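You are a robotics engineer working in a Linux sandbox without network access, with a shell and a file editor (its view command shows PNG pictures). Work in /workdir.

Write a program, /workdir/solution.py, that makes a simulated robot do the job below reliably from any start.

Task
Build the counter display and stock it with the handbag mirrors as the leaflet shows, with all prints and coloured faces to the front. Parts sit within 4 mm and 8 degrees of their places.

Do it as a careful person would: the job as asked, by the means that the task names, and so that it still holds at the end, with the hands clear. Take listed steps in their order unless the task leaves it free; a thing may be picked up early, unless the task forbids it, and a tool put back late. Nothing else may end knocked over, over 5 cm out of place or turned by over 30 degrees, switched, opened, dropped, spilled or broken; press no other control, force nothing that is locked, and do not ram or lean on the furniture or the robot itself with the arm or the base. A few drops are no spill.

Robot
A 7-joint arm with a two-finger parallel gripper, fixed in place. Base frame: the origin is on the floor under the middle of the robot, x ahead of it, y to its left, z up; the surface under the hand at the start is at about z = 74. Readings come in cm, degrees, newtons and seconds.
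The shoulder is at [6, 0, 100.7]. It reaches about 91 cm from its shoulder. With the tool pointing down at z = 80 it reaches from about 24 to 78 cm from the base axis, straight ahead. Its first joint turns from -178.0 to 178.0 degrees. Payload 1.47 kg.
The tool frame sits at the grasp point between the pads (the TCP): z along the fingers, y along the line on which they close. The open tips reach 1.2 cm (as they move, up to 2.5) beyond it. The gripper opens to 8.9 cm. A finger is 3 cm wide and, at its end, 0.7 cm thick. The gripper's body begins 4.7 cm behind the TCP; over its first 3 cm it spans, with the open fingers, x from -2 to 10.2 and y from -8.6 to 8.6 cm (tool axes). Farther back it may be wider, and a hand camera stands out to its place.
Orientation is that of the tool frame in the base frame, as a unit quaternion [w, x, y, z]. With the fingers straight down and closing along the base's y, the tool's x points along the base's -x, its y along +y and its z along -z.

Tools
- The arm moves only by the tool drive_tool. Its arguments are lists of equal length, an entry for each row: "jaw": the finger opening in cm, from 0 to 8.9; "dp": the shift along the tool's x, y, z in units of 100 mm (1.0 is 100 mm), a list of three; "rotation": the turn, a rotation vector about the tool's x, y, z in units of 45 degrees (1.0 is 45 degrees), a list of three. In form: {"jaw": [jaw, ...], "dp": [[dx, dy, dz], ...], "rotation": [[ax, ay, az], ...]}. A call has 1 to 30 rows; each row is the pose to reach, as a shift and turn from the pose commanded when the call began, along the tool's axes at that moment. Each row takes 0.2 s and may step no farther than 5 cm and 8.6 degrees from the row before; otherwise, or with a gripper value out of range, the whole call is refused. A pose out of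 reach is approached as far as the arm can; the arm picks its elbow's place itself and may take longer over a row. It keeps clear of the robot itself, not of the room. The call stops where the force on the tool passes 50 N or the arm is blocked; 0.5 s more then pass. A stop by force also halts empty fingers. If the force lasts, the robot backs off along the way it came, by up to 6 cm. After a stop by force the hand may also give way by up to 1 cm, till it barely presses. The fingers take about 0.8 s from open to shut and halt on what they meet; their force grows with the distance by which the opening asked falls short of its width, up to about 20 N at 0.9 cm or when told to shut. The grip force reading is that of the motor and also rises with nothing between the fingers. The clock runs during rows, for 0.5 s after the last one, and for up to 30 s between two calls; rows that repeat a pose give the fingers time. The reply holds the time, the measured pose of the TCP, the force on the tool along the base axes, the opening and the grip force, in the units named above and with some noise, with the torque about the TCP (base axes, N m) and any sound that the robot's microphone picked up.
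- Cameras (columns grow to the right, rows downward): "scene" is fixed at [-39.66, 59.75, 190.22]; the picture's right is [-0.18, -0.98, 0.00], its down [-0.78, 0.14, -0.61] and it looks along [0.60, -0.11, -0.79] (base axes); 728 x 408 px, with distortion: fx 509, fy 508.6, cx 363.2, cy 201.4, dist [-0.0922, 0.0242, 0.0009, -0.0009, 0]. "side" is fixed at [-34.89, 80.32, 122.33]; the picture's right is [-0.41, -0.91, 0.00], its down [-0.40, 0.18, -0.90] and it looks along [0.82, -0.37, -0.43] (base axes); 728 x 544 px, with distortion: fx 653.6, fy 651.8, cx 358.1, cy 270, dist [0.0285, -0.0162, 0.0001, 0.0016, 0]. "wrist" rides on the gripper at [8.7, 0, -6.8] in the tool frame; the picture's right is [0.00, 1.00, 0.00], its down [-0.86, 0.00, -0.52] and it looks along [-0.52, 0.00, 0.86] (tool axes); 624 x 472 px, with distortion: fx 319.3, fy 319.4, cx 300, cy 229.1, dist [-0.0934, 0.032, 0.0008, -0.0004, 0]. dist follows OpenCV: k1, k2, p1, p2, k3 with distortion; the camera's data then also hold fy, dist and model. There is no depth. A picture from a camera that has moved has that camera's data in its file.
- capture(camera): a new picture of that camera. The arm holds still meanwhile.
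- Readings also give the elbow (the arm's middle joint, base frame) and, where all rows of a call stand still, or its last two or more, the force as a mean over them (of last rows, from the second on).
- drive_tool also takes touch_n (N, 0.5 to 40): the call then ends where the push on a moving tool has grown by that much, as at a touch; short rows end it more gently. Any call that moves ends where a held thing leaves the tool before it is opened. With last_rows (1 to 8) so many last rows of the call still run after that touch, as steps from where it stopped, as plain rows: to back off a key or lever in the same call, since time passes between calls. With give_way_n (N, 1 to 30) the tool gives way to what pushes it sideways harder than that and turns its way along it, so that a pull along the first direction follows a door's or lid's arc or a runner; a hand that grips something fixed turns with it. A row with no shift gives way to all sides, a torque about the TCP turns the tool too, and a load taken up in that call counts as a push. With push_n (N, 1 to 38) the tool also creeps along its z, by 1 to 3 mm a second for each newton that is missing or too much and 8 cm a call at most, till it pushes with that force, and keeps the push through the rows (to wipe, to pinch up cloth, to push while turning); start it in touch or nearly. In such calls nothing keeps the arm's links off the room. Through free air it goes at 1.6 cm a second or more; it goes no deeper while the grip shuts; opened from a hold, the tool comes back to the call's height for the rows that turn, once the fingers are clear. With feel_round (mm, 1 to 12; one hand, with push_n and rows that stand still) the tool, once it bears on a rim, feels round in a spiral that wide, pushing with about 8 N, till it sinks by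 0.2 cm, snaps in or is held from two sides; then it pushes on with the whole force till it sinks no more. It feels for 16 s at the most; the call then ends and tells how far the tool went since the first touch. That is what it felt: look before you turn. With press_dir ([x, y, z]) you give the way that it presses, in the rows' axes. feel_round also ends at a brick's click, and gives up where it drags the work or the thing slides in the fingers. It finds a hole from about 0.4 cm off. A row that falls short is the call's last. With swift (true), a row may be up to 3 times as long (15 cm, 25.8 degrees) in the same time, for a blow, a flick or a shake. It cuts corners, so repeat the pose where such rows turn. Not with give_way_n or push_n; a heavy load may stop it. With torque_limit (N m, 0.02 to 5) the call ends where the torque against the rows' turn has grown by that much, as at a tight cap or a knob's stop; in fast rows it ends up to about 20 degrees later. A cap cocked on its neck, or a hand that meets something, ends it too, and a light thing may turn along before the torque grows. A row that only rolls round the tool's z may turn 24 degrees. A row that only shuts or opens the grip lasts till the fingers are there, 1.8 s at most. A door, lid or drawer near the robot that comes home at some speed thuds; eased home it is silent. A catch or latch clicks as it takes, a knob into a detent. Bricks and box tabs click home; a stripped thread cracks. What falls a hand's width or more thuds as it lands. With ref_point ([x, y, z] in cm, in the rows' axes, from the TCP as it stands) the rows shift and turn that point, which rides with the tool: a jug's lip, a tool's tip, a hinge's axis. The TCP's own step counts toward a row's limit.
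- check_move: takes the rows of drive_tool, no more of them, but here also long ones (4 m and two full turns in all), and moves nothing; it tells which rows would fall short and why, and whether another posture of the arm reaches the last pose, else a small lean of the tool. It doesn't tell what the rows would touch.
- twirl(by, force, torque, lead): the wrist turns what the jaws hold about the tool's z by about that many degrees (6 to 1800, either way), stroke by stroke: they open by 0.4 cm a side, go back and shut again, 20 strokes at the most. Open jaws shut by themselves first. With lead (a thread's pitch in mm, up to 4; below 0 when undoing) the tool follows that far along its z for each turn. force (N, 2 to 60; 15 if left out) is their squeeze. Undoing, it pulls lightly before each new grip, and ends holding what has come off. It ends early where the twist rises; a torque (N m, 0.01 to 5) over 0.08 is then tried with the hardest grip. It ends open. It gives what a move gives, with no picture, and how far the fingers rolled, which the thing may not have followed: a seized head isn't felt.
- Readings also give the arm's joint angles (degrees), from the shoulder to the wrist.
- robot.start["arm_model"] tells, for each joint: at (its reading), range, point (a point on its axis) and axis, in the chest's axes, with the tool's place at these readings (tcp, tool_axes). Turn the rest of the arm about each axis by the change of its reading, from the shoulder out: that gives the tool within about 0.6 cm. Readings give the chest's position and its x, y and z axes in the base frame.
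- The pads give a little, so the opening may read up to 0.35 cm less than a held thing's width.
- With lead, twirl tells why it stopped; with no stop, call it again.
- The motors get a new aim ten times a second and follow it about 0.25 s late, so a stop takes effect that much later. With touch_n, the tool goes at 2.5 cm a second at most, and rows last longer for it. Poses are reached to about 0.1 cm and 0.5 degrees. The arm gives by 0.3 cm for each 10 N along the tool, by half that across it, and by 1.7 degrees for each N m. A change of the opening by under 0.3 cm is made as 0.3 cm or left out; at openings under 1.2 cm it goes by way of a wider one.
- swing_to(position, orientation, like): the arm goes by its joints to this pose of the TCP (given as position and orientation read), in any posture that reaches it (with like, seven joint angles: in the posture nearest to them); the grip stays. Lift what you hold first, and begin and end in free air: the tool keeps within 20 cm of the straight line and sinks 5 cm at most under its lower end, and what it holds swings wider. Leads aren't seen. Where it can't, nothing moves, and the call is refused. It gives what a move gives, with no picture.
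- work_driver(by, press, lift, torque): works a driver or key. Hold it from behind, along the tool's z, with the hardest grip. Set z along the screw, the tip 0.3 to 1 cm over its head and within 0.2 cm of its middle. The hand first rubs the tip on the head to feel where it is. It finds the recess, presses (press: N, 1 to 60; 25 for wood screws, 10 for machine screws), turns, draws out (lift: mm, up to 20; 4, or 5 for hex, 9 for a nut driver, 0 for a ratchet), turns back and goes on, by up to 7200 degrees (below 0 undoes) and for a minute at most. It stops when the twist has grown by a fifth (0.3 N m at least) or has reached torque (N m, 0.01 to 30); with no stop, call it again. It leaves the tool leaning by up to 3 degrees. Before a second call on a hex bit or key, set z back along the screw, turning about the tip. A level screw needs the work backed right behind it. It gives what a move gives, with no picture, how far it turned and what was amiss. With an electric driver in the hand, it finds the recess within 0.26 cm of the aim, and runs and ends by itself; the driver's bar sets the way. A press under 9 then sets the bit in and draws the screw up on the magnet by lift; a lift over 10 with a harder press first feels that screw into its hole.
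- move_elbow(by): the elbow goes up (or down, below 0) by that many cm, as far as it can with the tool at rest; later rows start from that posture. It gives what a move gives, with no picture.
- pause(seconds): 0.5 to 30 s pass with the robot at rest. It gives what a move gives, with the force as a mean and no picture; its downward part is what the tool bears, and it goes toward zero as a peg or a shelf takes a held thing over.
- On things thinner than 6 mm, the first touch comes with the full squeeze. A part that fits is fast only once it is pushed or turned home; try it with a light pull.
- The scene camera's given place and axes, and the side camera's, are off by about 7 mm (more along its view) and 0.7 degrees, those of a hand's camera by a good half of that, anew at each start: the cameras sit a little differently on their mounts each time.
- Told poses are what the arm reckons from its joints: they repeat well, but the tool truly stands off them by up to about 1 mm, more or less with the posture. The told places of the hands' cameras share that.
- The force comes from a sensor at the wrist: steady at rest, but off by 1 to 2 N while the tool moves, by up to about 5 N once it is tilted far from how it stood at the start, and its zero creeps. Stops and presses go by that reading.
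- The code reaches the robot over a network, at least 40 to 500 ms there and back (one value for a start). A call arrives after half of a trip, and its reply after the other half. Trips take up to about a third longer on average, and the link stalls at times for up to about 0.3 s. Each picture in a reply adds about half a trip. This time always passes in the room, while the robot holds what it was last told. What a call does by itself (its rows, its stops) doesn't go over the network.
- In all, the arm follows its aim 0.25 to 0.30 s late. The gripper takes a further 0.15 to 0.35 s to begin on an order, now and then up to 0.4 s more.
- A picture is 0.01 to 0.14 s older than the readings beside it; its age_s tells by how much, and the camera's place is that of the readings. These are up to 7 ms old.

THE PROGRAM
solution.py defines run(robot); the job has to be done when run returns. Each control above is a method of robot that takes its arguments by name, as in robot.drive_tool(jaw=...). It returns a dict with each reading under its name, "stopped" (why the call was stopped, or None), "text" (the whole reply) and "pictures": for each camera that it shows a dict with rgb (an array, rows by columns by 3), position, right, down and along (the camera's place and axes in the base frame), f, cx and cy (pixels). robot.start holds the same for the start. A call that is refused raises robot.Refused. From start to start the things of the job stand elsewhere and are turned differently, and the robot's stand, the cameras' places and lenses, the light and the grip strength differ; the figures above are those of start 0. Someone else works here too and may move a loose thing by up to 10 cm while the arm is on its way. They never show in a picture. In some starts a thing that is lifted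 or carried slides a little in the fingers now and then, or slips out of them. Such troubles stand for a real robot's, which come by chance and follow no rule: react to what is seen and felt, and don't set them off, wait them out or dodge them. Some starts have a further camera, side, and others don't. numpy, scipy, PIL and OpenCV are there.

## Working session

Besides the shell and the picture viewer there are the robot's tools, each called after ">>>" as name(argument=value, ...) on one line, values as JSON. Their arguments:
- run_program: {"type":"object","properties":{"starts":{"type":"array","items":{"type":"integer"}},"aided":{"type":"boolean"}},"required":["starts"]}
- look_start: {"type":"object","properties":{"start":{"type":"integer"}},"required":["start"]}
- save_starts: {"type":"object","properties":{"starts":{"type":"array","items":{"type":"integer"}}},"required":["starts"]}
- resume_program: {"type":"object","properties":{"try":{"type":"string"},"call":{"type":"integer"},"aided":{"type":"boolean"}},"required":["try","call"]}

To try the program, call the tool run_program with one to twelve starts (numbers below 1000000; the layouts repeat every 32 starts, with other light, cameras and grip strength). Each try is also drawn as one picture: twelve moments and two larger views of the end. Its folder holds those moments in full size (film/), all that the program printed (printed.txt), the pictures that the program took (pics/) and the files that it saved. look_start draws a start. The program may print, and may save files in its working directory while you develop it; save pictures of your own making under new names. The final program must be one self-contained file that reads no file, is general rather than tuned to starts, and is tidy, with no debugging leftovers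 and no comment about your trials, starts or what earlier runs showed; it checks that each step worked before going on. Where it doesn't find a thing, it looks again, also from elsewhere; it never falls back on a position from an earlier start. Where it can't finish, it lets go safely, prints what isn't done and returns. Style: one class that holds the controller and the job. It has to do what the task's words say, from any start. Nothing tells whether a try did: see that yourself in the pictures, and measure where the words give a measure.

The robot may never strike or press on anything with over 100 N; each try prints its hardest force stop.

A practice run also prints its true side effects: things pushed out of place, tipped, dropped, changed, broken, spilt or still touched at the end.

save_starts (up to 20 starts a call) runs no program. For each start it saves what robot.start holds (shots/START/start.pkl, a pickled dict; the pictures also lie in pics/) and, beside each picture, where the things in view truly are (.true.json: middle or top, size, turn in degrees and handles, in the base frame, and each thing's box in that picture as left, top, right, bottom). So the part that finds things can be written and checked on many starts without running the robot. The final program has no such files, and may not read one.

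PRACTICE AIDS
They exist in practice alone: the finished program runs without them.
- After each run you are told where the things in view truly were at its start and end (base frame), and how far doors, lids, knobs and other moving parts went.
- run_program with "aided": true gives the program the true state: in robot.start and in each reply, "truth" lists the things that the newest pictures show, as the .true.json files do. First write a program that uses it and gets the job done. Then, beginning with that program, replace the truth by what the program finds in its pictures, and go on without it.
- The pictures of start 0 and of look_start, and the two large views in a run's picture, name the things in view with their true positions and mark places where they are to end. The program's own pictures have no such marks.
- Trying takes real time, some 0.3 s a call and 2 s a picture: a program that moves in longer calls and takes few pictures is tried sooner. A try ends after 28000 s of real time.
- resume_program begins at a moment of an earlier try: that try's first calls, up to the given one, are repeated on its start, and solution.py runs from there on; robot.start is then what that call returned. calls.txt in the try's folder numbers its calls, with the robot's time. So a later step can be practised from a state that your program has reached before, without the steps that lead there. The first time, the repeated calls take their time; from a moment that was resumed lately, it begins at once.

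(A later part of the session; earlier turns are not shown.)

>>> run_program(starts=[312,313,314,315,316,317,318,319,320,321,322,323])

```text
start 312: the program ran to its end; ended at 919 s after 528 calls; force stops 0; side effects: none; picture: runs/067_start312/film.png
truly, at the start (base frame, cm): display base middle [43.5, 44.7, 75.0], turned 55.0 degrees; stepped side middle [33.4, 67.3, 80.4], turned -49.0 degrees; sign post middle [29.0, 70.8, 84.3], turned 131.0 degrees; stepped side middle [36.6, 63.5, 80.4], turned -49.0 degrees; sign post middle [30.6, 76.4, 84.3], turned 131.0 degrees; slotted step middle [45.0, 12.0, 74.9], turned -34.0 degrees; slotted step middle [57.1, 12.1, 74.9], turned -48.0 degrees; slotted step middle [63.1, 19.8, 74.9], turned -46.0 degrees; header sign middle [69.4, 32.2, 77.2], turned -30.0 degrees; price ticket middle [67.1, 28.1, 76.5], turned -30.0 degrees; handbag mirror middle [5.9, 61.2, 77.6], turned -45.0 degrees; handbag mirror middle [8.9, 64.2, 77.6], turned -45.0 degrees; handbag mirror middle [11.9, 67.2, 77.6], turned -45.0 degrees; handbag mirror middle [14.2, 58.9, 77.6], turned -45.0 degrees; handbag mirror middle [17.2, 61.9, 77.6], turned -45.0 degrees; handbag mirror middle [11.2, 55.9, 77.6], turned -45.0 degrees
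truly, at the end (base frame, cm): display base middle [43.5, 44.7, 75.0], turned 55.0 degrees; stepped side middle [49.9, 53.9, 80.1], turned 55.0 degrees; sign post middle [32.1, 42.3, 84.4], turned 25.0 degrees; stepped side middle [37.1, 35.6, 80.1], turned 55.0 degrees; sign post middle [41.9, 56.3, 84.4], turned 55.0 degrees; slotted step middle [46.9, 42.4, 79.0], turned -125.0 degrees; slotted step middle [40.1, 47.2, 85.0], turned -125.0 degrees; slotted step middle [43.5, 44.8, 82.0], turned -125.0 degrees; header sign middle [37.0, 49.3, 93.9], turned 54.0 degrees; price ticket middle [50.2, 40.0, 76.8], turned 55.0 degrees; handbag mirror middle [40.1, 47.2, 87.7], turned 55.0 degrees; handbag mirror middle [43.9, 52.7, 87.7], turned 55.0 degrees; handbag mirror middle [36.3, 41.7, 87.7], turned 55.0 degrees; handbag mirror middle [39.6, 39.4, 84.7], turned 54.0 degrees; handbag mirror middle [43.5, 44.8, 84.7], turned 55.0 degrees; handbag mirror middle [47.3, 50.3, 84.7], turned 55.0 degrees
The display is built and stocked.

start 313: the program ran to its end; ended at 1072 s after 640 calls; force stops 0; side effects: none; picture: runs/067_start313/film.png
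truly, at the start (base frame, cm): display base middle [44.3, 33.6, 75.0], turned 30.0 degrees; stepped side middle [32.6, 58.5, 80.4], turned -65.0 degrees; sign post middle [29.4, 63.1, 84.3], turned 115.0 degrees; stepped side middle [34.7, 54.0, 80.4], turned -65.0 degrees; sign post middle [32.4, 68.0, 84.3], turned 115.0 degrees; slotted step middle [52.0, 0.5, 74.9], turned -46.0 degrees; slotted step middle [62.3, 1.7, 74.9], turned -46.0 degrees; slotted step middle [63.8, 9.3, 74.9], turned -40.0 degrees; header sign middle [64.5, 39.7, 76.7], turned 135.0 degrees; price ticket middle [77.1, 14.0, 76.5], turned -7.0 degrees; handbag mirror middle [9.5, 48.0, 77.6], turned -39.0 degrees; handbag mirror middle [12.1, 51.2, 77.6], turned -39.0 degrees; handbag mirror middle [14.8, 54.5, 77.6], turned -39.0 degrees; handbag mirror middle [17.9, 46.5, 77.6], turned -39.0 degrees; handbag mirror middle [20.6, 49.7, 77.6], turned -39.0 degrees; handbag mirror middle [15.3, 43.2, 77.6], turned -39.0 degrees
truly, at the end (base frame, cm): display base middle [44.3, 33.6, 75.0], turned 30.0 degrees; stepped side middle [54.0, 39.2, 80.1], turned 30.0 degrees; sign post middle [33.0, 36.3, 84.4], turned -52.0 degrees; stepped side middle [34.6, 28.1, 80.1], turned 30.0 degrees; sign post middle [47.7, 44.8, 84.4], turned 0.0 degrees; slotted step middle [44.4, 33.7, 82.0], turned -150.0 degrees; slotted step middle [42.3, 37.3, 85.0], turned -150.0 degrees; slotted step middle [46.5, 30.1, 79.0], turned 30.0 degrees; header sign middle [40.4, 40.6, 93.9], turned 30.0 degrees; price ticket middle [48.5, 26.5, 76.8], turned 30.0 degrees; handbag mirror middle [42.4, 37.3, 87.7], turned 30.0 degrees; handbag mirror middle [48.2, 40.7, 87.7], turned 30.0 degrees; handbag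 mirror middle [36.6, 33.9, 87.7], turned 30.0 degrees; handbag mirror middle [38.7, 30.4, 84.7], turned 29.0 degrees; handbag mirror middle [44.5, 33.7, 84.7], turned 30.0 degrees; handbag mirror middle [50.3, 37.1, 84.7], turned 30.0 degrees
Top step: the step slipped out of the fingers.
Top step: the step is not where it was.
The display is built and stocked.

start 314: the program ran to its end; ended at 755 s after 505 calls; force stops 0; side effects: none; picture: runs/067_start314/film.png
truly, at the start (base frame, cm): display base middle [42.4, 42.1, 75.0], turned -137.0 degrees; stepped side middle [36.1, 66.4, 80.4], turned -29.0 degrees; sign post middle [30.8, 68.2, 84.3], turned 151.0 degrees; stepped side middle [40.5, 64.0, 80.4], turned -29.0 degrees; sign post middle [30.4, 74.0, 84.3], turned 151.0 degrees; slotted step middle [52.9, 8.4, 74.9], turned -46.0 degrees; slotted step middle [59.9, 11.6, 74.9], turned -46.0 degrees; slotted step middle [65.4, 15.5, 74.9], turned -47.0 degrees; header sign middle [66.9, 32.1, 77.2], turned -45.0 degrees; price ticket middle [63.6, 28.8, 76.5], turned -45.0 degrees; handbag mirror middle [7.6, 54.3, 77.6], turned -41.0 degrees; handbag mirror middle [10.3, 57.5, 77.6], turned -41.0 degrees; handbag mirror middle [13.1, 60.6, 77.6], turned -41.0 degrees; handbag mirror middle [16.0, 52.5, 77.6], turned -41.0 degrees; handbag mirror middle [18.7, 55.7, 77.6], turned -41.0 degrees; handbag mirror middle [13.2, 49.4, 77.6], turned -41.0 degrees
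truly, at the end (base frame, cm): display base middle [42.4, 42.1, 75.0], turned -137.0 degrees; stepped side middle [34.3, 34.5, 80.1], turned -137.0 degrees; sign post middle [54.0, 42.1, 84.4], turned 163.0 degrees; stepped side middle [50.5, 49.9, 80.1], turned -137.0 degrees; sign post middle [41.6, 30.5, 84.4], turned 134.0 degrees; slotted step middle [39.5, 45.3, 79.0], turned 43.0 degrees; slotted step middle [42.4, 42.2, 82.0], turned -137.0 degrees; slotted step middle [45.3, 39.2, 85.0], turned 43.0 degrees; header sign middle [47.9, 36.3, 93.9], turned -137.0 degrees; price ticket middle [36.8, 48.2, 76.8], turned -137.0 degrees; handbag mirror middle [45.3, 39.3, 87.7], turned -136.0 degrees; handbag mirror middle [40.5, 34.7, 87.7], turned -136.0 degrees; handbag mirror middle [50.2, 43.9, 87.7], turned -137.0 degrees; handbag mirror middle [47.3, 46.9, 84.7], turned -137.0 degrees; handbag mirror middle [42.4, 42.2, 84.7], turned -137.0 degrees; handbag mirror middle [37.5, 37.7, 84.7], turned -137.0 degrees
The display is built and stocked.

start 315: the program ran to its end; ended at 920 s after 511 calls; force stops 0; side effects: none; picture: runs/067_start315/film.png
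truly, at the start (base frame, cm): display base middle [58.4, 6.6, 75.0], turned 87.0 degrees; stepped side middle [57.2, 37.2, 80.4], turned -110.0 degrees; sign post middle [58.2, 42.7, 84.3], turned 70.0 degrees; stepped side middle [55.4, 32.6, 80.4], turned -110.0 degrees; sign post middle [63.8, 44.1, 84.3], turned 70.0 degrees; slotted step middle [32.9, -28.2, 74.9], turned -93.0 degrees; slotted step middle [39.1, -25.5, 74.9], turned -90.0 degrees; slotted step middle [46.2, -27.0, 74.9], turned -85.0 degrees; header sign middle [68.6, -19.7, 76.7], turned -87.0 degrees; price ticket middle [54.9, -23.7, 76.5], turned -82.0 degrees; handbag mirror middle [34.0, 40.7, 77.6], turned -89.0 degrees; handbag mirror middle [38.2, 40.7, 77.6], turned -89.0 degrees; handbag mirror middle [42.4, 40.8, 77.6], turned -89.0 degrees; handbag mirror middle [38.3, 33.2, 77.6], turned -89.0 degrees; handbag mirror middle [42.5, 33.3, 77.6], turned -89.0 degrees; handbag mirror middle [34.1, 33.2, 77.6], turned -89.0 degrees
truly, at the end (base frame, cm): display base middle [58.4, 6.6, 75.0], turned 87.0 degrees; stepped side middle [59.0, 17.8, 80.1], turned 87.0 degrees; sign post middle [49.9, -1.4, 84.4], turned 146.0 degrees; stepped side middle [57.7, -4.6, 80.1], turned 87.0 degrees; sign post middle [50.8, 15.6, 84.4], turned 57.0 degrees; slotted step middle [54.1, 6.8, 85.0], turned -93.0 degrees; slotted step middle [58.3, 6.6, 82.0], turned 86.0 degrees; slotted step middle [62.4, 6.4, 79.0], turned -93.0 degrees; header sign middle [50.4, 7.1, 93.9], turned 87.0 degrees; price ticket middle [66.5, 6.1, 76.8], turned 87.0 degrees; handbag mirror middle [54.1, 6.8, 87.7], turned 87.0 degrees; handbag mirror middle [54.5, 13.6, 87.7], turned 87.0 degrees; handbag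 mirror middle [53.7, 0.1, 87.7], turned 87.0 degrees; handbag mirror middle [57.8, -0.1, 84.7], turned 87.0 degrees; handbag mirror middle [58.3, 6.6, 84.7], turned 87.0 degrees; handbag mirror middle [58.7, 13.3, 84.7], turned 87.0 degrees
The display is built and stocked.

start 316: the program ran to its end; ended at 1021 s after 521 calls; force stops 0; side effects: none; picture: runs/067_start316/film.png
truly, at the start (base frame, cm): display base middle [44.1, 4.2, 75.0], turned -92.0 degrees; stepped side middle [62.6, 35.5, 80.4], turned -93.0 degrees; sign post middle [61.9, 41.1, 84.3], turned 87.0 degrees; stepped side middle [62.3, 30.6, 80.4], turned -93.0 degrees; sign post middle [66.9, 44.0, 84.3], turned 87.0 degrees; slotted step middle [31.9, -27.0, 74.9], turned -84.0 degrees; slotted step middle [40.4, -24.7, 74.9], turned -90.0 degrees; slotted step middle [46.5, -25.2, 74.9], turned -92.0 degrees; header sign middle [65.4, -23.3, 76.7], turned 90.0 degrees; price ticket middle [53.3, -23.4, 76.5], turned -84.0 degrees; handbag mirror middle [33.8, 45.2, 77.6], turned -81.0 degrees; handbag mirror middle [38.0, 45.8, 77.6], turned -81.0 degrees; handbag mirror middle [42.1, 46.5, 77.6], turned -81.0 degrees; handbag mirror middle [39.1, 38.4, 77.6], turned -81.0 degrees; handbag mirror middle [43.3, 39.1, 77.6], turned -81.0 degrees; handbag mirror middle [35.0, 37.8, 77.6], turned -81.0 degrees
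truly, at the end (base frame, cm): display base middle [44.1, 4.2, 75.0], turned -92.0 degrees; stepped side middle [43.7, -6.9, 80.1], turned -92.0 degrees; sign post middle [52.5, 12.4, 84.4], turned -122.0 degrees; stepped side middle [44.6, 15.4, 80.1], turned -92.0 degrees; sign post middle [51.7, -4.6, 84.4], turned 88.0 degrees; slotted step middle [40.1, 4.5, 79.0], turned -92.0 degrees; slotted step middle [48.4, 4.1, 85.0], turned 88.0 degrees; slotted step middle [44.2, 4.3, 82.0], turned -93.0 degrees; header sign middle [52.1, 4.0, 93.9], turned -92.0 degrees; price ticket middle [36.0, 4.6, 76.8], turned -92.0 degrees; handbag mirror middle [48.4, 4.1, 87.7], turned -92.0 degrees; handbag mirror middle [48.2, -2.6, 87.7], turned -92.0 degrees; handbag mirror middle [48.7, 10.8, 87.7], turned -92.0 degrees; handbag mirror middle [44.5, 11.0, 84.7], turned -92.0 degrees; handbag mirror middle [44.2, 4.3, 84.7], turned -92.0 degrees; handbag mirror middle [43.9, -2.4, 84.7], turned -93.0 degrees
Left side: the side slipped out of the fingers.
The display is built and stocked.

start 317: the program ran to its end; ended at 845 s after 522 calls; force stops 0; side effects: none; picture: runs/067_start317/film.png
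truly, at the start (base frame, cm): display base middle [36.5, 46.2, 75.0], turned -49.0 degrees; stepped side middle [21.9, 66.6, 80.4], turned -47.0 degrees; sign post middle [17.4, 69.9, 84.3], turned 133.0 degrees; stepped side middle [25.3, 62.9, 80.4], turned -47.0 degrees; sign post middle [18.8, 75.5, 84.3], turned 133.0 degrees; slotted step middle [42.8, 4.0, 74.9], turned -45.0 degrees; slotted step middle [53.4, 9.1, 74.9], turned -42.0 degrees; slotted step middle [57.4, 15.8, 74.9], turned -47.0 degrees; header sign middle [68.3, 29.8, 76.7], turned -41.0 degrees; price ticket middle [55.6, 27.5, 76.5], turned -45.0 degrees; handbag mirror middle [-6.1, 58.9, 77.6], turned -49.0 degrees; handbag mirror middle [-2.9, 61.7, 77.6], turned -49.0 degrees; handbag mirror middle [0.3, 64.4, 77.6], turned -49.0 degrees; handbag mirror middle [2.0, 56.0, 77.6], turned -49.0 degrees; handbag mirror middle [5.2, 58.7, 77.6], turned -49.0 degrees; handbag mirror middle [-1.2, 53.2, 77.6], turned -49.0 degrees
truly, at the end (base frame, cm): display base middle [36.5, 46.2, 75.0], turned -49.0 degrees; stepped side middle [44.0, 37.8, 80.1], turned -49.0 degrees; sign post middle [36.9, 57.9, 84.4], turned -109.0 degrees; stepped side middle [29.2, 54.7, 80.1], turned -49.0 degrees; sign post middle [48.1, 45.1, 84.4], turned 131.0 degrees; slotted step middle [36.6, 46.3, 82.0], turned 131.0 degrees; slotted step middle [33.4, 43.5, 79.0], turned -49.0 degrees; slotted step middle [39.7, 49.1, 85.0], turned 131.0 degrees; header sign middle [42.5, 51.6, 93.9], turned -49.0 degrees; price ticket middle [30.4, 40.8, 76.8], turned -49.0 degrees; handbag mirror middle [39.7, 49.1, 87.7], turned -48.0 degrees; handbag mirror middle [44.2, 44.1, 87.7], turned -49.0 degrees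; handbag mirror middle [35.3, 54.2, 87.7], turned -49.0 degrees; handbag mirror middle [32.2, 51.3, 84.7], turned -49.0 degrees; handbag mirror middle [36.6, 46.3, 84.7], turned -49.0 degrees; handbag mirror middle [41.0, 41.3, 84.7], turned -48.0 degrees
The display is built and stocked.

start 318: the program ran to its end; ended at 1340 s after 644 calls; force stops 0; side effects: none; picture: runs/067_start318/film.png
truly, at the start (base frame, cm): display base middle [47.5, -11.0, 75.0], turned 92.0 degrees; stepped side middle [55.4, 15.0, 80.4], turned -105.0 degrees; sign post middle [55.8, 20.6, 84.3], turned 75.0 degrees; stepped side middle [54.1, 10.1, 80.4], turned -105.0 degrees; sign post middle [61.3, 22.4, 84.3], turned 75.0 degrees; slotted step middle [26.8, -44.0, 74.9], turned -81.0 degrees; slotted step middle [34.8, -39.5, 74.9], turned -92.0 degrees; slotted step middle [41.4, -44.3, 74.9], turned -85.0 degrees; header sign middle [61.0, -34.5, 76.7], turned -85.0 degrees; price ticket middle [48.4, -40.5, 76.5], turned -91.0 degrees; handbag mirror middle [26.6, 24.2, 77.6], turned -88.0 degrees; handbag mirror middle [30.8, 24.4, 77.6], turned -88.0 degrees; handbag mirror middle [35.0, 24.5, 77.6], turned -88.0 degrees; handbag mirror middle [31.1, 16.9, 77.6], turned -88.0 degrees; handbag mirror middle [35.2, 17.0, 77.6], turned -88.0 degrees; handbag mirror middle [26.9, 16.7, 77.6], turned -88.0 degrees
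truly, at the end (base frame, cm): display base middle [47.5, -11.0, 75.0], turned 92.0 degrees; stepped side middle [47.1, 0.1, 80.1], turned 92.0 degrees; sign post middle [39.9, -19.8, 84.4], turned 2.0 degrees; stepped side middle [48.0, -22.2, 80.1], turned 92.0 degrees; sign post middle [39.2, -2.9, 84.4], turned -88.0 degrees; slotted step middle [43.4, -11.3, 85.0], turned 92.0 degrees; slotted step middle [51.8, -10.9, 79.0], turned -88.0 degrees; slotted step middle [47.6, -11.1, 82.0], turned 92.0 degrees; header sign middle [39.6, -11.3, 93.9], turned 92.0 degrees; price ticket middle [55.7, -10.8, 76.8], turned 92.0 degrees; handbag mirror middle [26.6, 24.2, 77.6], turned -88.0 degrees; handbag mirror middle [30.8, 24.4, 77.6], turned -88.0 degrees; handbag mirror middle [51.6, -4.2, 81.7], turned 93.0 degrees; handbag mirror middle [51.8, -10.9, 81.7], turned 92.0 degrees; handbag mirror middle [47.7, -11.1, 84.7], turned 92.0 degrees; handbag mirror middle [26.9, 16.7, 77.6], turned -88.0 degrees
Yellow mirror of the top row: there is no way to bring a yellow.
Blue mirror of the top row: the blue is not in its place.
Blue mirror of the top row: the blue is not in its place.
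Yellow mirror of the top row: there is no way to bring a yellow.
Pink mirror of the middle row: the pink stands beside its place.
Yellow mirror of the middle row: there is no way to bring a yellow.
Yellow mirror of the middle row: there is no way to bring a yellow.
Yellow mirror of the bottom row: there is no way to bring a yellow.
Yellow mirror of the bottom row: there is no way to bring a yellow.
Yellow mirror of the top row: there is no way to bring a yellow.
Yellow mirror of the top row: there is no way to bring a yellow.
Yellow mirror of the middle row: there is no way to bring a yellow.
Yellow mirror of the middle row: there is no way to bring a yellow.
Yellow mirror of the bottom row: there is no way to bring a yellow.
Yellow mirror of the bottom row: there is no way to bring a yellow.
Yellow mirror of the top row: there is no way to bring a yellow.
Yellow mirror of the top row: there is no way to bring a yellow.
Yellow mirror of the middle row: there is no way to bring a yellow.
Yellow mirror of the middle row: there is no way to bring a yellow.
Yellow mirror of the bottom row: there is no way to bring a yellow.
Yellow mirror of the bottom row: there is no way to bring a yellow.
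Not done: yellow mirror of the top row, yellow mirror of the middle row, yellow mirror of the bottom row.

start 319: the program ran to its end; ended at 1195 s after 617 calls; force stops 0; side effects: none; picture: runs/067_start319/film.png
truly, at the start (base frame, cm): display base middle [45.2, 35.0, 75.0], turned 131.0 degrees; stepped side middle [32.1, 59.2, 80.4], turned -24.0 degrees; sign post middle [26.6, 60.5, 84.3], turned 156.0 degrees; stepped side middle [36.6, 57.2, 80.4], turned -24.0 degrees; sign post middle [25.7, 66.2, 84.3], turned 156.0 degrees; slotted step middle [55.8, -4.3, 74.9], turned -40.0 degrees; slotted step middle [60.0, 2.2, 74.9], turned -39.0 degrees; slotted step middle [65.2, 9.3, 74.9], turned -48.0 degrees; header sign middle [76.7, 24.7, 76.7], turned 138.0 degrees; price ticket middle [66.4, 17.3, 76.5], turned -43.0 degrees; handbag mirror middle [8.4, 49.5, 77.6], turned -51.0 degrees; handbag mirror middle [11.6, 52.2, 77.6], turned -51.0 degrees; handbag mirror middle [14.9, 54.8, 77.6], turned -51.0 degrees; handbag mirror middle [16.4, 46.4, 77.6], turned -51.0 degrees; handbag mirror middle [19.6, 49.0, 77.6], turned -51.0 degrees; handbag mirror middle [13.1, 43.7, 77.6], turned -51.0 degrees
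truly, at the end (base frame, cm): display base middle [45.2, 35.0, 75.0], turned 131.0 degrees; stepped side middle [37.9, 43.5, 80.1], turned 132.0 degrees; sign post middle [33.7, 36.1, 84.4], turned -49.0 degrees; stepped side middle [52.7, 26.6, 80.1], turned 131.0 degrees; sign post middle [44.9, 23.3, 84.4], turned 11.0 degrees; slotted step middle [48.5, 37.8, 79.0], turned 131.0 degrees; slotted step middle [45.4, 35.1, 82.0], turned 131.0 degrees; slotted step middle [42.2, 32.3, 85.0], turned -49.0 degrees; header sign middle [39.3, 29.7, 93.9], turned 131.0 degrees; price ticket middle [51.5, 40.4, 76.8], turned 131.0 degrees; handbag mirror middle [42.2, 32.3, 87.7], turned 131.0 degrees; handbag mirror middle [37.8, 37.3, 87.7], turned 132.0 degrees; handbag mirror middle [45.4, 35.1, 84.7], turned 131.0 degrees; handbag mirror middle [49.8, 30.0, 84.7], turned 131.0 degrees; handbag mirror middle [46.7, 27.3, 87.7], turned 131.0 degrees; handbag mirror middle [41.0, 40.1, 84.7], turned 132.0 degrees
Middle step: the step is not where it was.
Left post: there is no clear way.
Left post: there is no clear way.
The display is built and stocked.

start 320: the program ran to its end; ended at 901 s after 523 calls; force stops 0; side effects: none; picture: runs/067_start320/film.png
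truly, at the start (base frame, cm): display base middle [44.2, 38.5, 75.0], turned 113.0 degrees; stepped side middle [27.4, 66.3, 80.4], turned -57.0 degrees; sign post middle [23.5, 70.3, 84.3], turned 123.0 degrees; stepped side middle [30.1, 62.1, 80.4], turned -57.0 degrees; sign post middle [25.8, 75.6, 84.3], turned 123.0 degrees; slotted step middle [57.4, 1.3, 74.9], turned 149.0 degrees; slotted step middle [59.6, 10.8, 74.9], turned -47.0 degrees; slotted step middle [65.3, 16.7, 74.9], turned -45.0 degrees; header sign middle [73.3, 25.8, 77.2], turned -51.0 degrees; price ticket middle [69.6, 22.9, 76.5], turned -51.0 degrees; handbag mirror middle [5.8, 56.4, 77.6], turned -42.0 degrees; handbag mirror middle [8.6, 59.5, 77.6], turned -42.0 degrees; handbag mirror middle [11.4, 62.7, 77.6], turned -42.0 degrees; handbag mirror middle [14.1, 54.5, 77.6], turned -42.0 degrees; handbag mirror middle [17.0, 57.6, 77.6], turned -42.0 degrees; handbag mirror middle [11.3, 51.4, 77.6], turned -42.0 degrees
truly, at the end (base frame, cm): display base middle [44.2, 38.5, 75.0], turned 113.0 degrees; stepped side middle [39.9, 48.8, 80.1], turned 113.0 degrees; sign post middle [40.1, 27.6, 84.4], turned 83.0 degrees; stepped side middle [48.5, 28.2, 80.1], turned 113.0 degrees; sign post middle [33.5, 43.2, 84.4], turned -67.0 degrees; slotted step middle [48.1, 40.2, 79.0], turned -67.0 degrees; slotted step middle [44.3, 38.6, 82.0], turned -67.0 degrees; slotted step middle [40.4, 36.9, 85.0], turned -67.0 degrees; header sign middle [36.8, 35.5, 93.9], turned 113.0 degrees; price ticket middle [51.8, 41.7, 76.8], turned 113.0 degrees; handbag mirror middle [40.4, 37.0, 87.7], turned 113.0 degrees; handbag mirror middle [37.8, 43.2, 87.7], turned 113.0 degrees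; handbag mirror middle [43.0, 30.9, 87.7], turned 113.0 degrees; handbag mirror middle [46.8, 32.5, 84.8], turned 113.0 degrees; handbag mirror middle [44.3, 38.7, 84.7], turned 112.0 degrees; handbag mirror middle [41.7, 44.9, 84.7], turned 113.0 degrees
The display is built and stocked.

start 321: the program ran to its end; ended at 885 s after 521 calls; force stops 0; side effects: none; picture: runs/067_start321/film.png
truly, at the start (base frame, cm): display base middle [37.9, 40.0, 75.0], turned 36.0 degrees; stepped side middle [24.2, 67.0, 80.4], turned -46.0 degrees; sign post middle [19.6, 70.2, 84.3], turned 134.0 degrees; stepped side middle [27.7, 63.4, 80.4], turned -46.0 degrees; sign post middle [20.9, 75.8, 84.3], turned 134.0 degrees; slotted step middle [50.2, 9.9, 74.9], turned -46.0 degrees; slotted step middle [54.5, 14.9, 74.9], turned -44.0 degrees; slotted step middle [61.7, 19.5, 74.9], turned -50.0 degrees; header sign middle [64.6, 41.9, 76.7], turned 141.0 degrees; price ticket middle [69.0, 22.2, 76.5], turned -48.0 degrees; handbag mirror middle [3.0, 56.6, 77.6], turned -37.0 degrees; handbag mirror middle [5.5, 60.0, 77.6], turned -37.0 degrees; handbag mirror middle [8.1, 63.3, 77.6], turned -37.0 degrees; handbag mirror middle [11.5, 55.4, 77.6], turned -37.0 degrees; handbag mirror middle [14.0, 58.8, 77.6], turned -37.0 degrees; handbag mirror middle [9.0, 52.1, 77.6], turned -37.0 degrees
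truly, at the end (base frame, cm): display base middle [37.9, 40.0, 75.0], turned 36.0 degrees; stepped side middle [46.9, 46.7, 80.1], turned 37.0 degrees; sign post middle [26.3, 41.4, 84.4], turned 66.0 degrees; stepped side middle [28.9, 33.4, 80.1], turned 36.0 degrees; sign post middle [40.0, 51.5, 84.4], turned -144.0 degrees; slotted step middle [40.3, 36.7, 79.0], turned -144.0 degrees; slotted step middle [37.9, 40.1, 82.0], turned 36.0 degrees; slotted step middle [35.4, 43.5, 85.0], turned 36.0 degrees; header sign middle [33.2, 46.5, 93.9], turned 36.0 degrees; price ticket middle [42.8, 33.4, 76.8], turned 36.0 degrees; handbag mirror middle [43.2, 44.0, 84.7], turned 37.0 degrees; handbag mirror middle [32.4, 36.2, 84.7], turned 36.0 degrees; handbag mirror middle [30.0, 39.5, 87.7], turned 36.0 degrees; handbag mirror middle [40.7, 47.5, 87.7], turned 36.0 degrees; handbag mirror middle [37.8, 40.1, 84.7], turned 36.0 degrees; handbag mirror middle [35.4, 43.4, 87.7], turned 36.0 degrees
The display is built and stocked.

start 322: the program ran to its end; ended at 989 s after 569 calls; force stops 0; side effects: none; picture: runs/067_start322/film.png
truly, at the start (base frame, cm): display base middle [42.9, 32.9, 75.0], turned 54.0 degrees; stepped side middle [31.2, 58.5, 80.4], turned -78.0 degrees; sign post middle [29.1, 63.6, 84.3], turned 102.0 degrees; stepped side middle [32.3, 53.6, 80.4], turned -78.0 degrees; sign post middle [33.1, 67.8, 84.3], turned 102.0 degrees; slotted step middle [63.6, -4.9, 74.9], turned -35.0 degrees; slotted step middle [49.1, 15.7, 74.9], turned 50.0 degrees; slotted step middle [67.2, 3.8, 74.9], turned -48.0 degrees; header sign middle [81.4, 24.5, 76.7], turned 131.0 degrees; price ticket middle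 [70.9, 13.5, 76.5], turned -49.0 degrees; handbag mirror middle [6.3, 47.2, 77.6], turned -39.0 degrees; handbag mirror middle [9.0, 50.5, 77.6], turned -39.0 degrees; handbag mirror middle [11.6, 53.7, 77.6], turned -39.0 degrees; handbag mirror middle [14.8, 45.7, 77.6], turned -39.0 degrees; handbag mirror middle [17.4, 48.9, 77.6], turned -39.0 degrees; handbag mirror middle [12.1, 42.5, 77.6], turned -39.0 degrees
truly, at the end (base frame, cm): display base middle [42.9, 32.9, 75.0], turned 54.0 degrees; stepped side middle [49.5, 42.0, 80.1], turned 54.0 degrees; sign post middle [31.3, 30.7, 84.4], turned -36.0 degrees; stepped side middle [36.2, 23.9, 80.1], turned 54.0 degrees; sign post middle [41.4, 44.5, 84.4], turned 24.0 degrees; slotted step middle [39.4, 35.5, 85.0], turned 54.0 degrees; slotted step middle [46.3, 30.5, 79.0], turned 54.0 degrees; slotted step middle [42.8, 32.9, 82.0], turned -126.0 degrees; header sign middle [36.3, 37.7, 93.9], turned 54.0 degrees; price ticket middle [49.5, 28.1, 76.8], turned 54.0 degrees; handbag mirror middle [39.5, 35.6, 87.7], turned 54.0 degrees; handbag mirror middle [43.4, 41.0, 87.7], turned 54.0 degrees; handbag mirror middle [35.5, 30.1, 87.7], turned 54.0 degrees; handbag mirror middle [38.8, 27.6, 84.7], turned 54.0 degrees; handbag mirror middle [42.7, 33.0, 84.7], turned 54.0 degrees; handbag mirror middle [46.7, 38.4, 84.7], turned 54.0 degrees
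Pink mirror of the middle row: the pink slipped out of the fingers.
The display is built and stocked.

start 323: the program ran to its end; ended at 941 s after 539 calls; force stops 0; side effects: none; picture: runs/067_start323/film.png
truly, at the start (base frame, cm): display base middle [41.2, -14.9, 75.0], turned -91.0 degrees; stepped side middle [56.9, 16.2, 80.4], turned -72.0 degrees; sign post middle [54.3, 21.2, 84.3], turned 108.0 degrees; stepped side middle [58.5, 11.5, 80.4], turned -72.0 degrees; sign post middle [57.9, 25.7, 84.3], turned 108.0 degrees; slotted step middle [28.6, -43.2, 74.9], turned 92.0 degrees; slotted step middle [34.8, -44.5, 74.9], turned -92.0 degrees; slotted step middle [40.9, -50.6, 74.9], turned 88.0 degrees; header sign middle [57.5, -11.5, 76.7], turned -96.0 degrees; price ticket middle [50.7, -46.3, 76.5], turned -94.0 degrees; handbag mirror middle [30.0, 22.7, 77.6], turned -93.0 degrees; handbag mirror middle [34.1, 22.4, 77.6], turned -93.0 degrees; handbag mirror middle [38.3, 22.2, 77.6], turned -93.0 degrees; handbag mirror middle [33.7, 14.9, 77.6], turned -93.0 degrees; handbag mirror middle [37.9, 14.7, 77.6], turned -93.0 degrees; handbag mirror middle [29.5, 15.2, 77.6], turned -93.0 degrees
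truly, at the end (base frame, cm): display base middle [41.2, -14.9, 75.0], turned -91.0 degrees; stepped side middle [41.5, -3.7, 80.1], turned -91.0 degrees; sign post middle [49.1, -23.5, 84.4], turned -61.0 degrees; stepped side middle [41.1, -26.1, 80.1], turned -91.0 degrees; sign post middle [49.4, -6.5, 84.4], turned 29.0 degrees; slotted step middle [41.3, -14.9, 82.0], turned 89.0 degrees; slotted step middle [45.5, -15.0, 85.0], turned -91.0 degrees; slotted step middle [37.1, -14.9, 79.0], turned 89.0 degrees; header sign middle [49.3, -15.0, 93.9], turned -91.0 degrees; price ticket middle [33.0, -14.8, 76.8], turned -91.0 degrees; handbag mirror middle [45.6, -15.0, 87.7], turned -91.0 degrees; handbag mirror middle [45.5, -21.7, 87.7], turned -91.0 degrees; handbag mirror middle [45.6, -8.3, 87.7], turned -91.0 degrees; handbag mirror middle [41.5, -8.2, 84.7], turned -91.0 degrees; handbag mirror middle [41.4, -14.9, 84.7], turned -91.0 degrees; handbag mirror middle [41.3, -21.6, 84.7], turned -91.0 degrees
The display is built and stocked.
```

View /workdir/runs/067_start318/film.png

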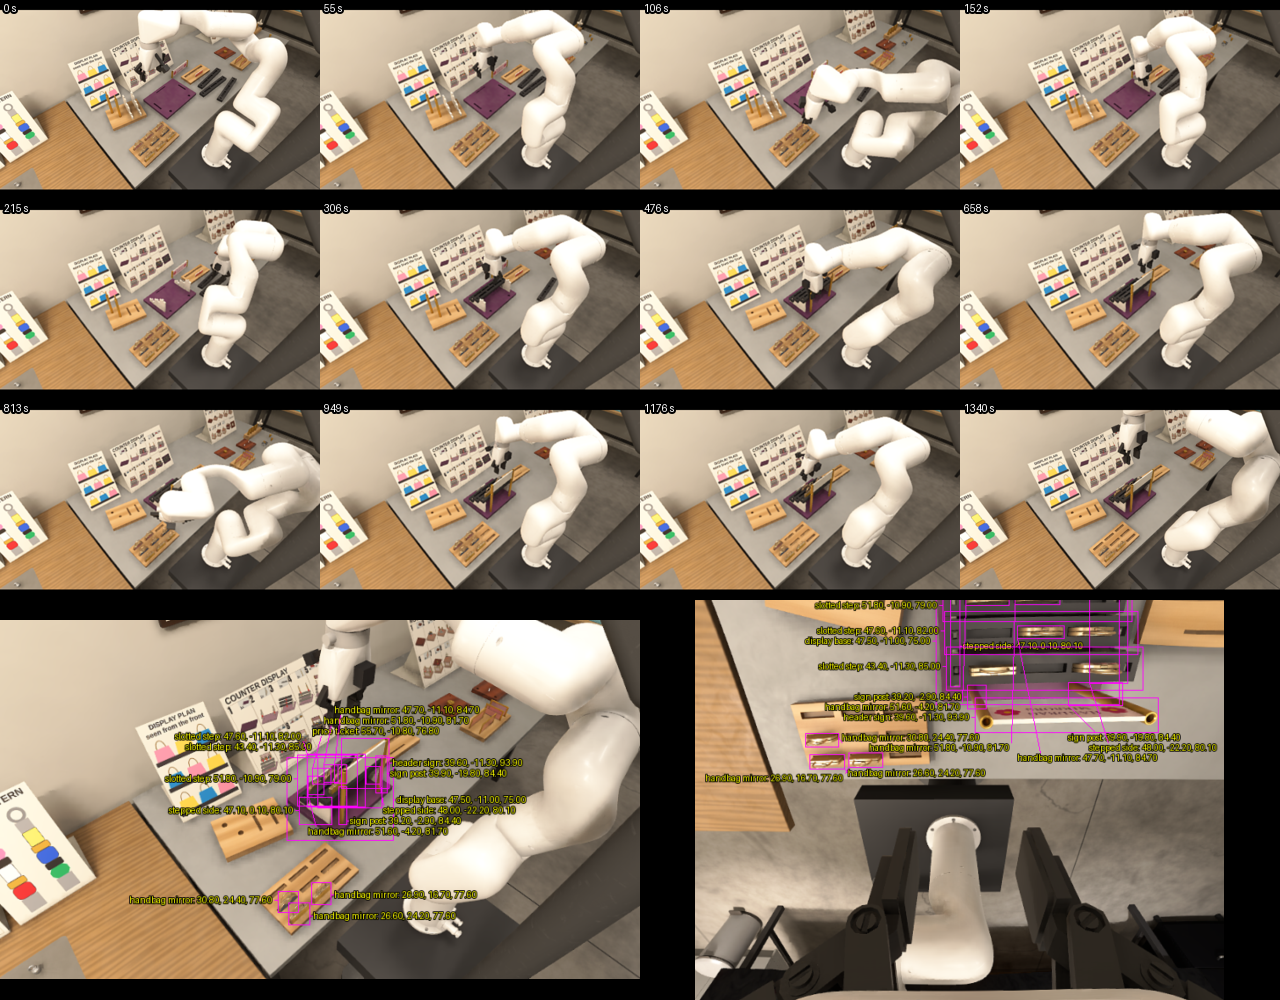

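```bash
cd /workdir && cp dev/core.py dev/core_067.py && ls runs/067_start318 runs/067_start318/pics | head -150 | tr '\n' ' '; echo
```

```text
runs/067_start318: calls.txt film film.png pics printed.txt solution.py  runs/067_start318/pics: 000_scene.json 000_scene.png 000_side.json 000_side.png 000_wrist.json 000_wrist.png 007_wrist.json 007_wrist.png 010_wrist.json 010_wrist.png 013_wrist.json 013_wrist.png 016_wrist.json 016_wrist.png 019_wrist.json 019_wrist.png 022_wrist.json 022_wrist.png 027_wrist.json 027_wrist.png 031_wrist.json 031_wrist.png 035_wrist.json 035_wrist.png 039_wrist.json 039_wrist.png 043_wrist.json 043_wrist.png 046_wrist.json 046_wrist.png 051_wrist.json 051_wrist.png 056_wrist.json 056_wrist.png 060_wrist.json 060_wrist.png 068_wrist.json 068_wrist.png 072_wrist.json 072_wrist.png 076_wrist.json 076_wrist.png 082_wrist.json 082_wrist.png 085_wrist.json 085_wrist.png 090_wrist.json 090_wrist.png 096_wrist.json 096_wrist.png 102_wrist.json 102_wrist.png 106_wrist.json 106_wrist.png 110_wrist.json 110_wrist.png 115_wrist.json 115_wrist.png 119_wrist.json 119_wrist.png 125_wrist.json 125_wrist.png 130_wrist.json 130_wrist.png 134_wrist.json 134_wrist.png 138_wrist.json 138_wrist.png 143_wrist.json 143_wrist.png 146_wrist.json 146_wrist.png 152_wrist.json 152_wrist.png 159_wrist.json 159_wrist.png 162_wrist.json 162_wrist.png 167_wrist.json 167_wrist.png 172_wrist.json 172_wrist.png 176_wrist.json 176_wrist.png 180_wrist.json 180_wrist.png 186_wrist.json 186_wrist.png 192_wrist.json 192_wrist.png 196_wrist.json 196_wrist.png 200_wrist.json 200_wrist.png 206_wrist.json 206_wrist.png 209_wrist.json 209_wrist.png 213_wrist.json 213_wrist.png 217_wrist.json 217_wrist.png 222_wrist.json 222_wrist.png 226_wrist.json 226_wrist.png 232_wrist.json 232_wrist.png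 237_wrist.json 237_wrist.png 240_wrist.json 240_wrist.png 245_wrist.json 245_wrist.png 250_wrist.json 250_wrist.png 253_wrist.json 253_wrist.png 259_wrist.json 259_wrist.png 264_wrist.json 264_wrist.png 267_wrist.json 267_wrist.png 272_wrist.json 272_wrist.png 276_wrist.json 276_wrist.png 279_wrist.json 279_wrist.png 285_wrist.json 285_wrist.png 290_wrist.json 290_wrist.png 293_wrist.json 293_wrist.png 297_wrist.json 297_wrist.png 302_wrist.json 302_wrist.png 305_wrist.json 
```

```bash
cd /workdir; grep -n "    def \|^def \|^class " dev/core.py | awk '{printf "%s ", $0; print ""}' | cut -c1-130
```

```text
23:def twist(d): 
31:def untwist(pose): 
35:def frame(x=0.0, y=0.0, z=0.0, yaw=0.0): 
39:def turn(axis, degrees): 
43:def inv(pose): 
47:def apply(pose, points): 
51:def unit(v): 
55:def heading(v): 
59:def apart(a, b): 
65:def between(a, b, shares): 
70:def box(x0, x1, y0, y1, z0, z1): 
76:def beam(a, b, radius): 
85:def gap_between(first, second, far=6.0): 
102:def grown(boxes, by): 
109:def within(points, boxes): 
115:def corners(boxes): 
119:def hidden(points, eye, boxes): 
136:def line(a, b, pitch=0.5, radius=0.0): 
143:def chain(points, pitch=0.5, radius=0.0): 
147:def bar(points, radius, pitch=0.5): 
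151:def rim(x, y, z, length, width, pitch=0.5): 
156:def ring(x, y, z, radius, n=16): 
161:def slab(length, width, z0, z1, pitch=0.7): 
167:def moved(pose, edges): 
171:def model(edges, boxes, solid=None): 
179:def levers(shape): 
185:def plate(length, width, height, marks): 
190:def side_model(): 
203:def post_model(): 
210:def header_model(): 
218:def mirror_model(half_face): 
230:def card_model(width, blank, ink): 
288:def grounded(shape, pose): 
316:def log_colour(linear): 
323:def likeness(colours, name): 
339:def finger_reach(gap): 
345:def hand_boxes(gap): 
360:def downward(azimuth, tilt=0.0): 
365:def grips(point, azimuths, width, opening, bite, cost=0.0, axes=np.eye(4), shift=0.0, tilts=range(-130, 131, 10)): 
373:def low_grips(point, azimuths, width, opening, height, cost, axes=np.eye(4)): 
382:def clear_of(kind, *groups): 
451:class Trouble(Exception): 
455:class NoWay(Trouble): 
459:class DisplayBuilder: 
462:    def __init__(self, robot): 
485:    def add(self, kind, rel, on=None): 
492:    def pose(self, thing): 
495:    def middle(self, thing): 
498:    def put(self, thing, pose, on): 
502:    def held(self): 
505:    def known(self): 
508:    def riders(self, thing): 
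511:    def of_kind(self, *kinds): 
514:    def family(self, thing): 
517:    def root(self, thing): 
520:    def obstacles(self, but=()): 
528:    def forward(self, joints): 
539:    def inverse(self, goal, seed): 
561:    def strain(self, joints): 
567:    def posture(self, goal): 
581:    def take_reply(self, reply): 
589:    def tool(self): 
592:    def follow(self, poses, **options): 
611:    def check_grip(self): 
616:    def glide(self, goal, pace=3.0, **options): 
625:    def set_jaw(self, opening): 
629:    def clearance(self, poses, obstacles, gap=None, load=None): 
637:    def link_clearance(self, postures, obstacles): 
644:    def raised(self, pose, joints, height): 
656:    def rise(self): 
663:    def ascents(self, pose, joints, heights, obstacles): 
675:    def route(self, goal, end, lift=True): 
695:    def swing(self, goal, end): 
717:    def travel(self, goal): 
737:    def snap(self): 
749:    def camera(self, view): 
752:    def project(self, view, points, border=3): 
764:    def blockers(self, view, but=()): 
773:    def outline(self, view, edges, boxes): 
794:    def pixel_motion(seen, axes): 
800:    def nearest_edges(view, seen, reach): 
820:    def edge_layers(view, faint): 
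829:    def edge_maps(self, view): 
837:    def best_shift(self, sights, spread): 
858:    def fit(self, group, views, spread, axes=None, start=None, calibrate=False, hunt=True): 
875:        def sights(): 
921:    def vantage(self, target, azimuth, pitch, distance): 
929:    def overview(self, azimuths, radius=47.0): 
939:    def look_at(self, target, azimuth, pitch, distance): 
953:    def look_round(self, target, distance, swing=0): 
961:    def colours_at(self, view, points, but=()): 
968:    def read_counter(self, views, centre, reach): 
978:    def cues(self, thing, rest): 
996:    def colour_map(self, views, colour, grid, heights): 
1012:    def propose(self, thing, views, rest, centre, radius, taken): 
1043:    def locate(self, thing, views): 
1064:    def calibrate(self, overview): 
1079:    def face_at(self, part, pose, views, names): 
1089:    def read_front(self, part, views): 
1102:    def read_fronts(self, parts): 
1118:    def take_stock(self, views, optional): 
1143:    def survey(self): 
1157:    def mislay(self, thing): 
1164:    def lose(self, thing, why): 
1168:    def refresh(self, thing, view): 
1176:    def refine(self, part, view): 
1183:    def stands_true(self, part, views): 
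1191:    def is_shifted_lengthwise(self, part, view): 
1197:    def track(self, thing, view, shaded=False): 
1205:    def check_hold(self, part, view, margin=0.15): 
1211:        def slid(drop): 
1216:        def swung(drop, angle): 
1220:        def challenged(fit, rivals): 
1237:    def new_edges(self, view, kind, blurs): 
1264:    def evidence(self, views, maps, edges, turns, places, balance): 
1283:    def tumbled(self, part, views, centre, radius): 
1324:    def has_room(self, thing, pose): 
1330:    def fit_guess(self, thing, views, pose, spread, hunt=True): 
1340:    def polish(self, thing, views, pose, tries): 
1350:    def settle(self, part, views, fit): 
1364:    def search(self, thing, views, centre, radius): 
1375:    def right_way_round(self, thing, views): 
1386:        def merit(fit): 
1402:    def find(self, thing): 
1434:    def take_as_found(self, thing, pose): 
1441:    def seat_pose(self, seat): 
1449:    def station(self, seat, spin, cost=0.0): 
1454:    def stances(self, part): 
1463:    def free_spots(self, part): 
1476:    def stopovers(self, part): 
1478:        def seat(name, host, rel, depth): 
1499:    def station_cost(self, part, station, grip, obstacles): 
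1518:    def cheapest_way(costs, handling, starts, goals, moves): 
1533:    def plan_move(self, part, goals, stopovers=()): 
1566:    def plan_for(self, seat): 
1579:    def plan_drag(self, part): 
1586:        def room(shift): 
1589:        def merit(shift): 
1610:    def spare(self, kind): 
1615:    def pick(self, move): 
1619:        def aim(shaded=False): 
1656:    def skim(self, goal, growth): 
1661:    def drag(self, part, tool, shift): 
1673:    def let_go(self, opening): 
1677:    def insert(self, part, seat, spin): 
1684:        def above(height): 
1687:        def look(margin=0.15): 
1716:    def carrier(self, seat): 
1719:    def set_down(self, move): 
1732:    def claim(self, seat): 
1745:    def carry_out(self, move, seat): 
1761:    def advance(self, seat): 
1779:    def fill(self, seat): 
1795:    def stow(self, part): 
1812:    def list_seats(self): 
1814:        def seat(name, kind, *hosts): 
1829:    def inspect(self): 
1847:    def is_borne(seat): 
1850:    def work_through(self, stages): 
1865:    def withdraw(self): 
1873:    def run(self): 
1883:def run(robot): 
```

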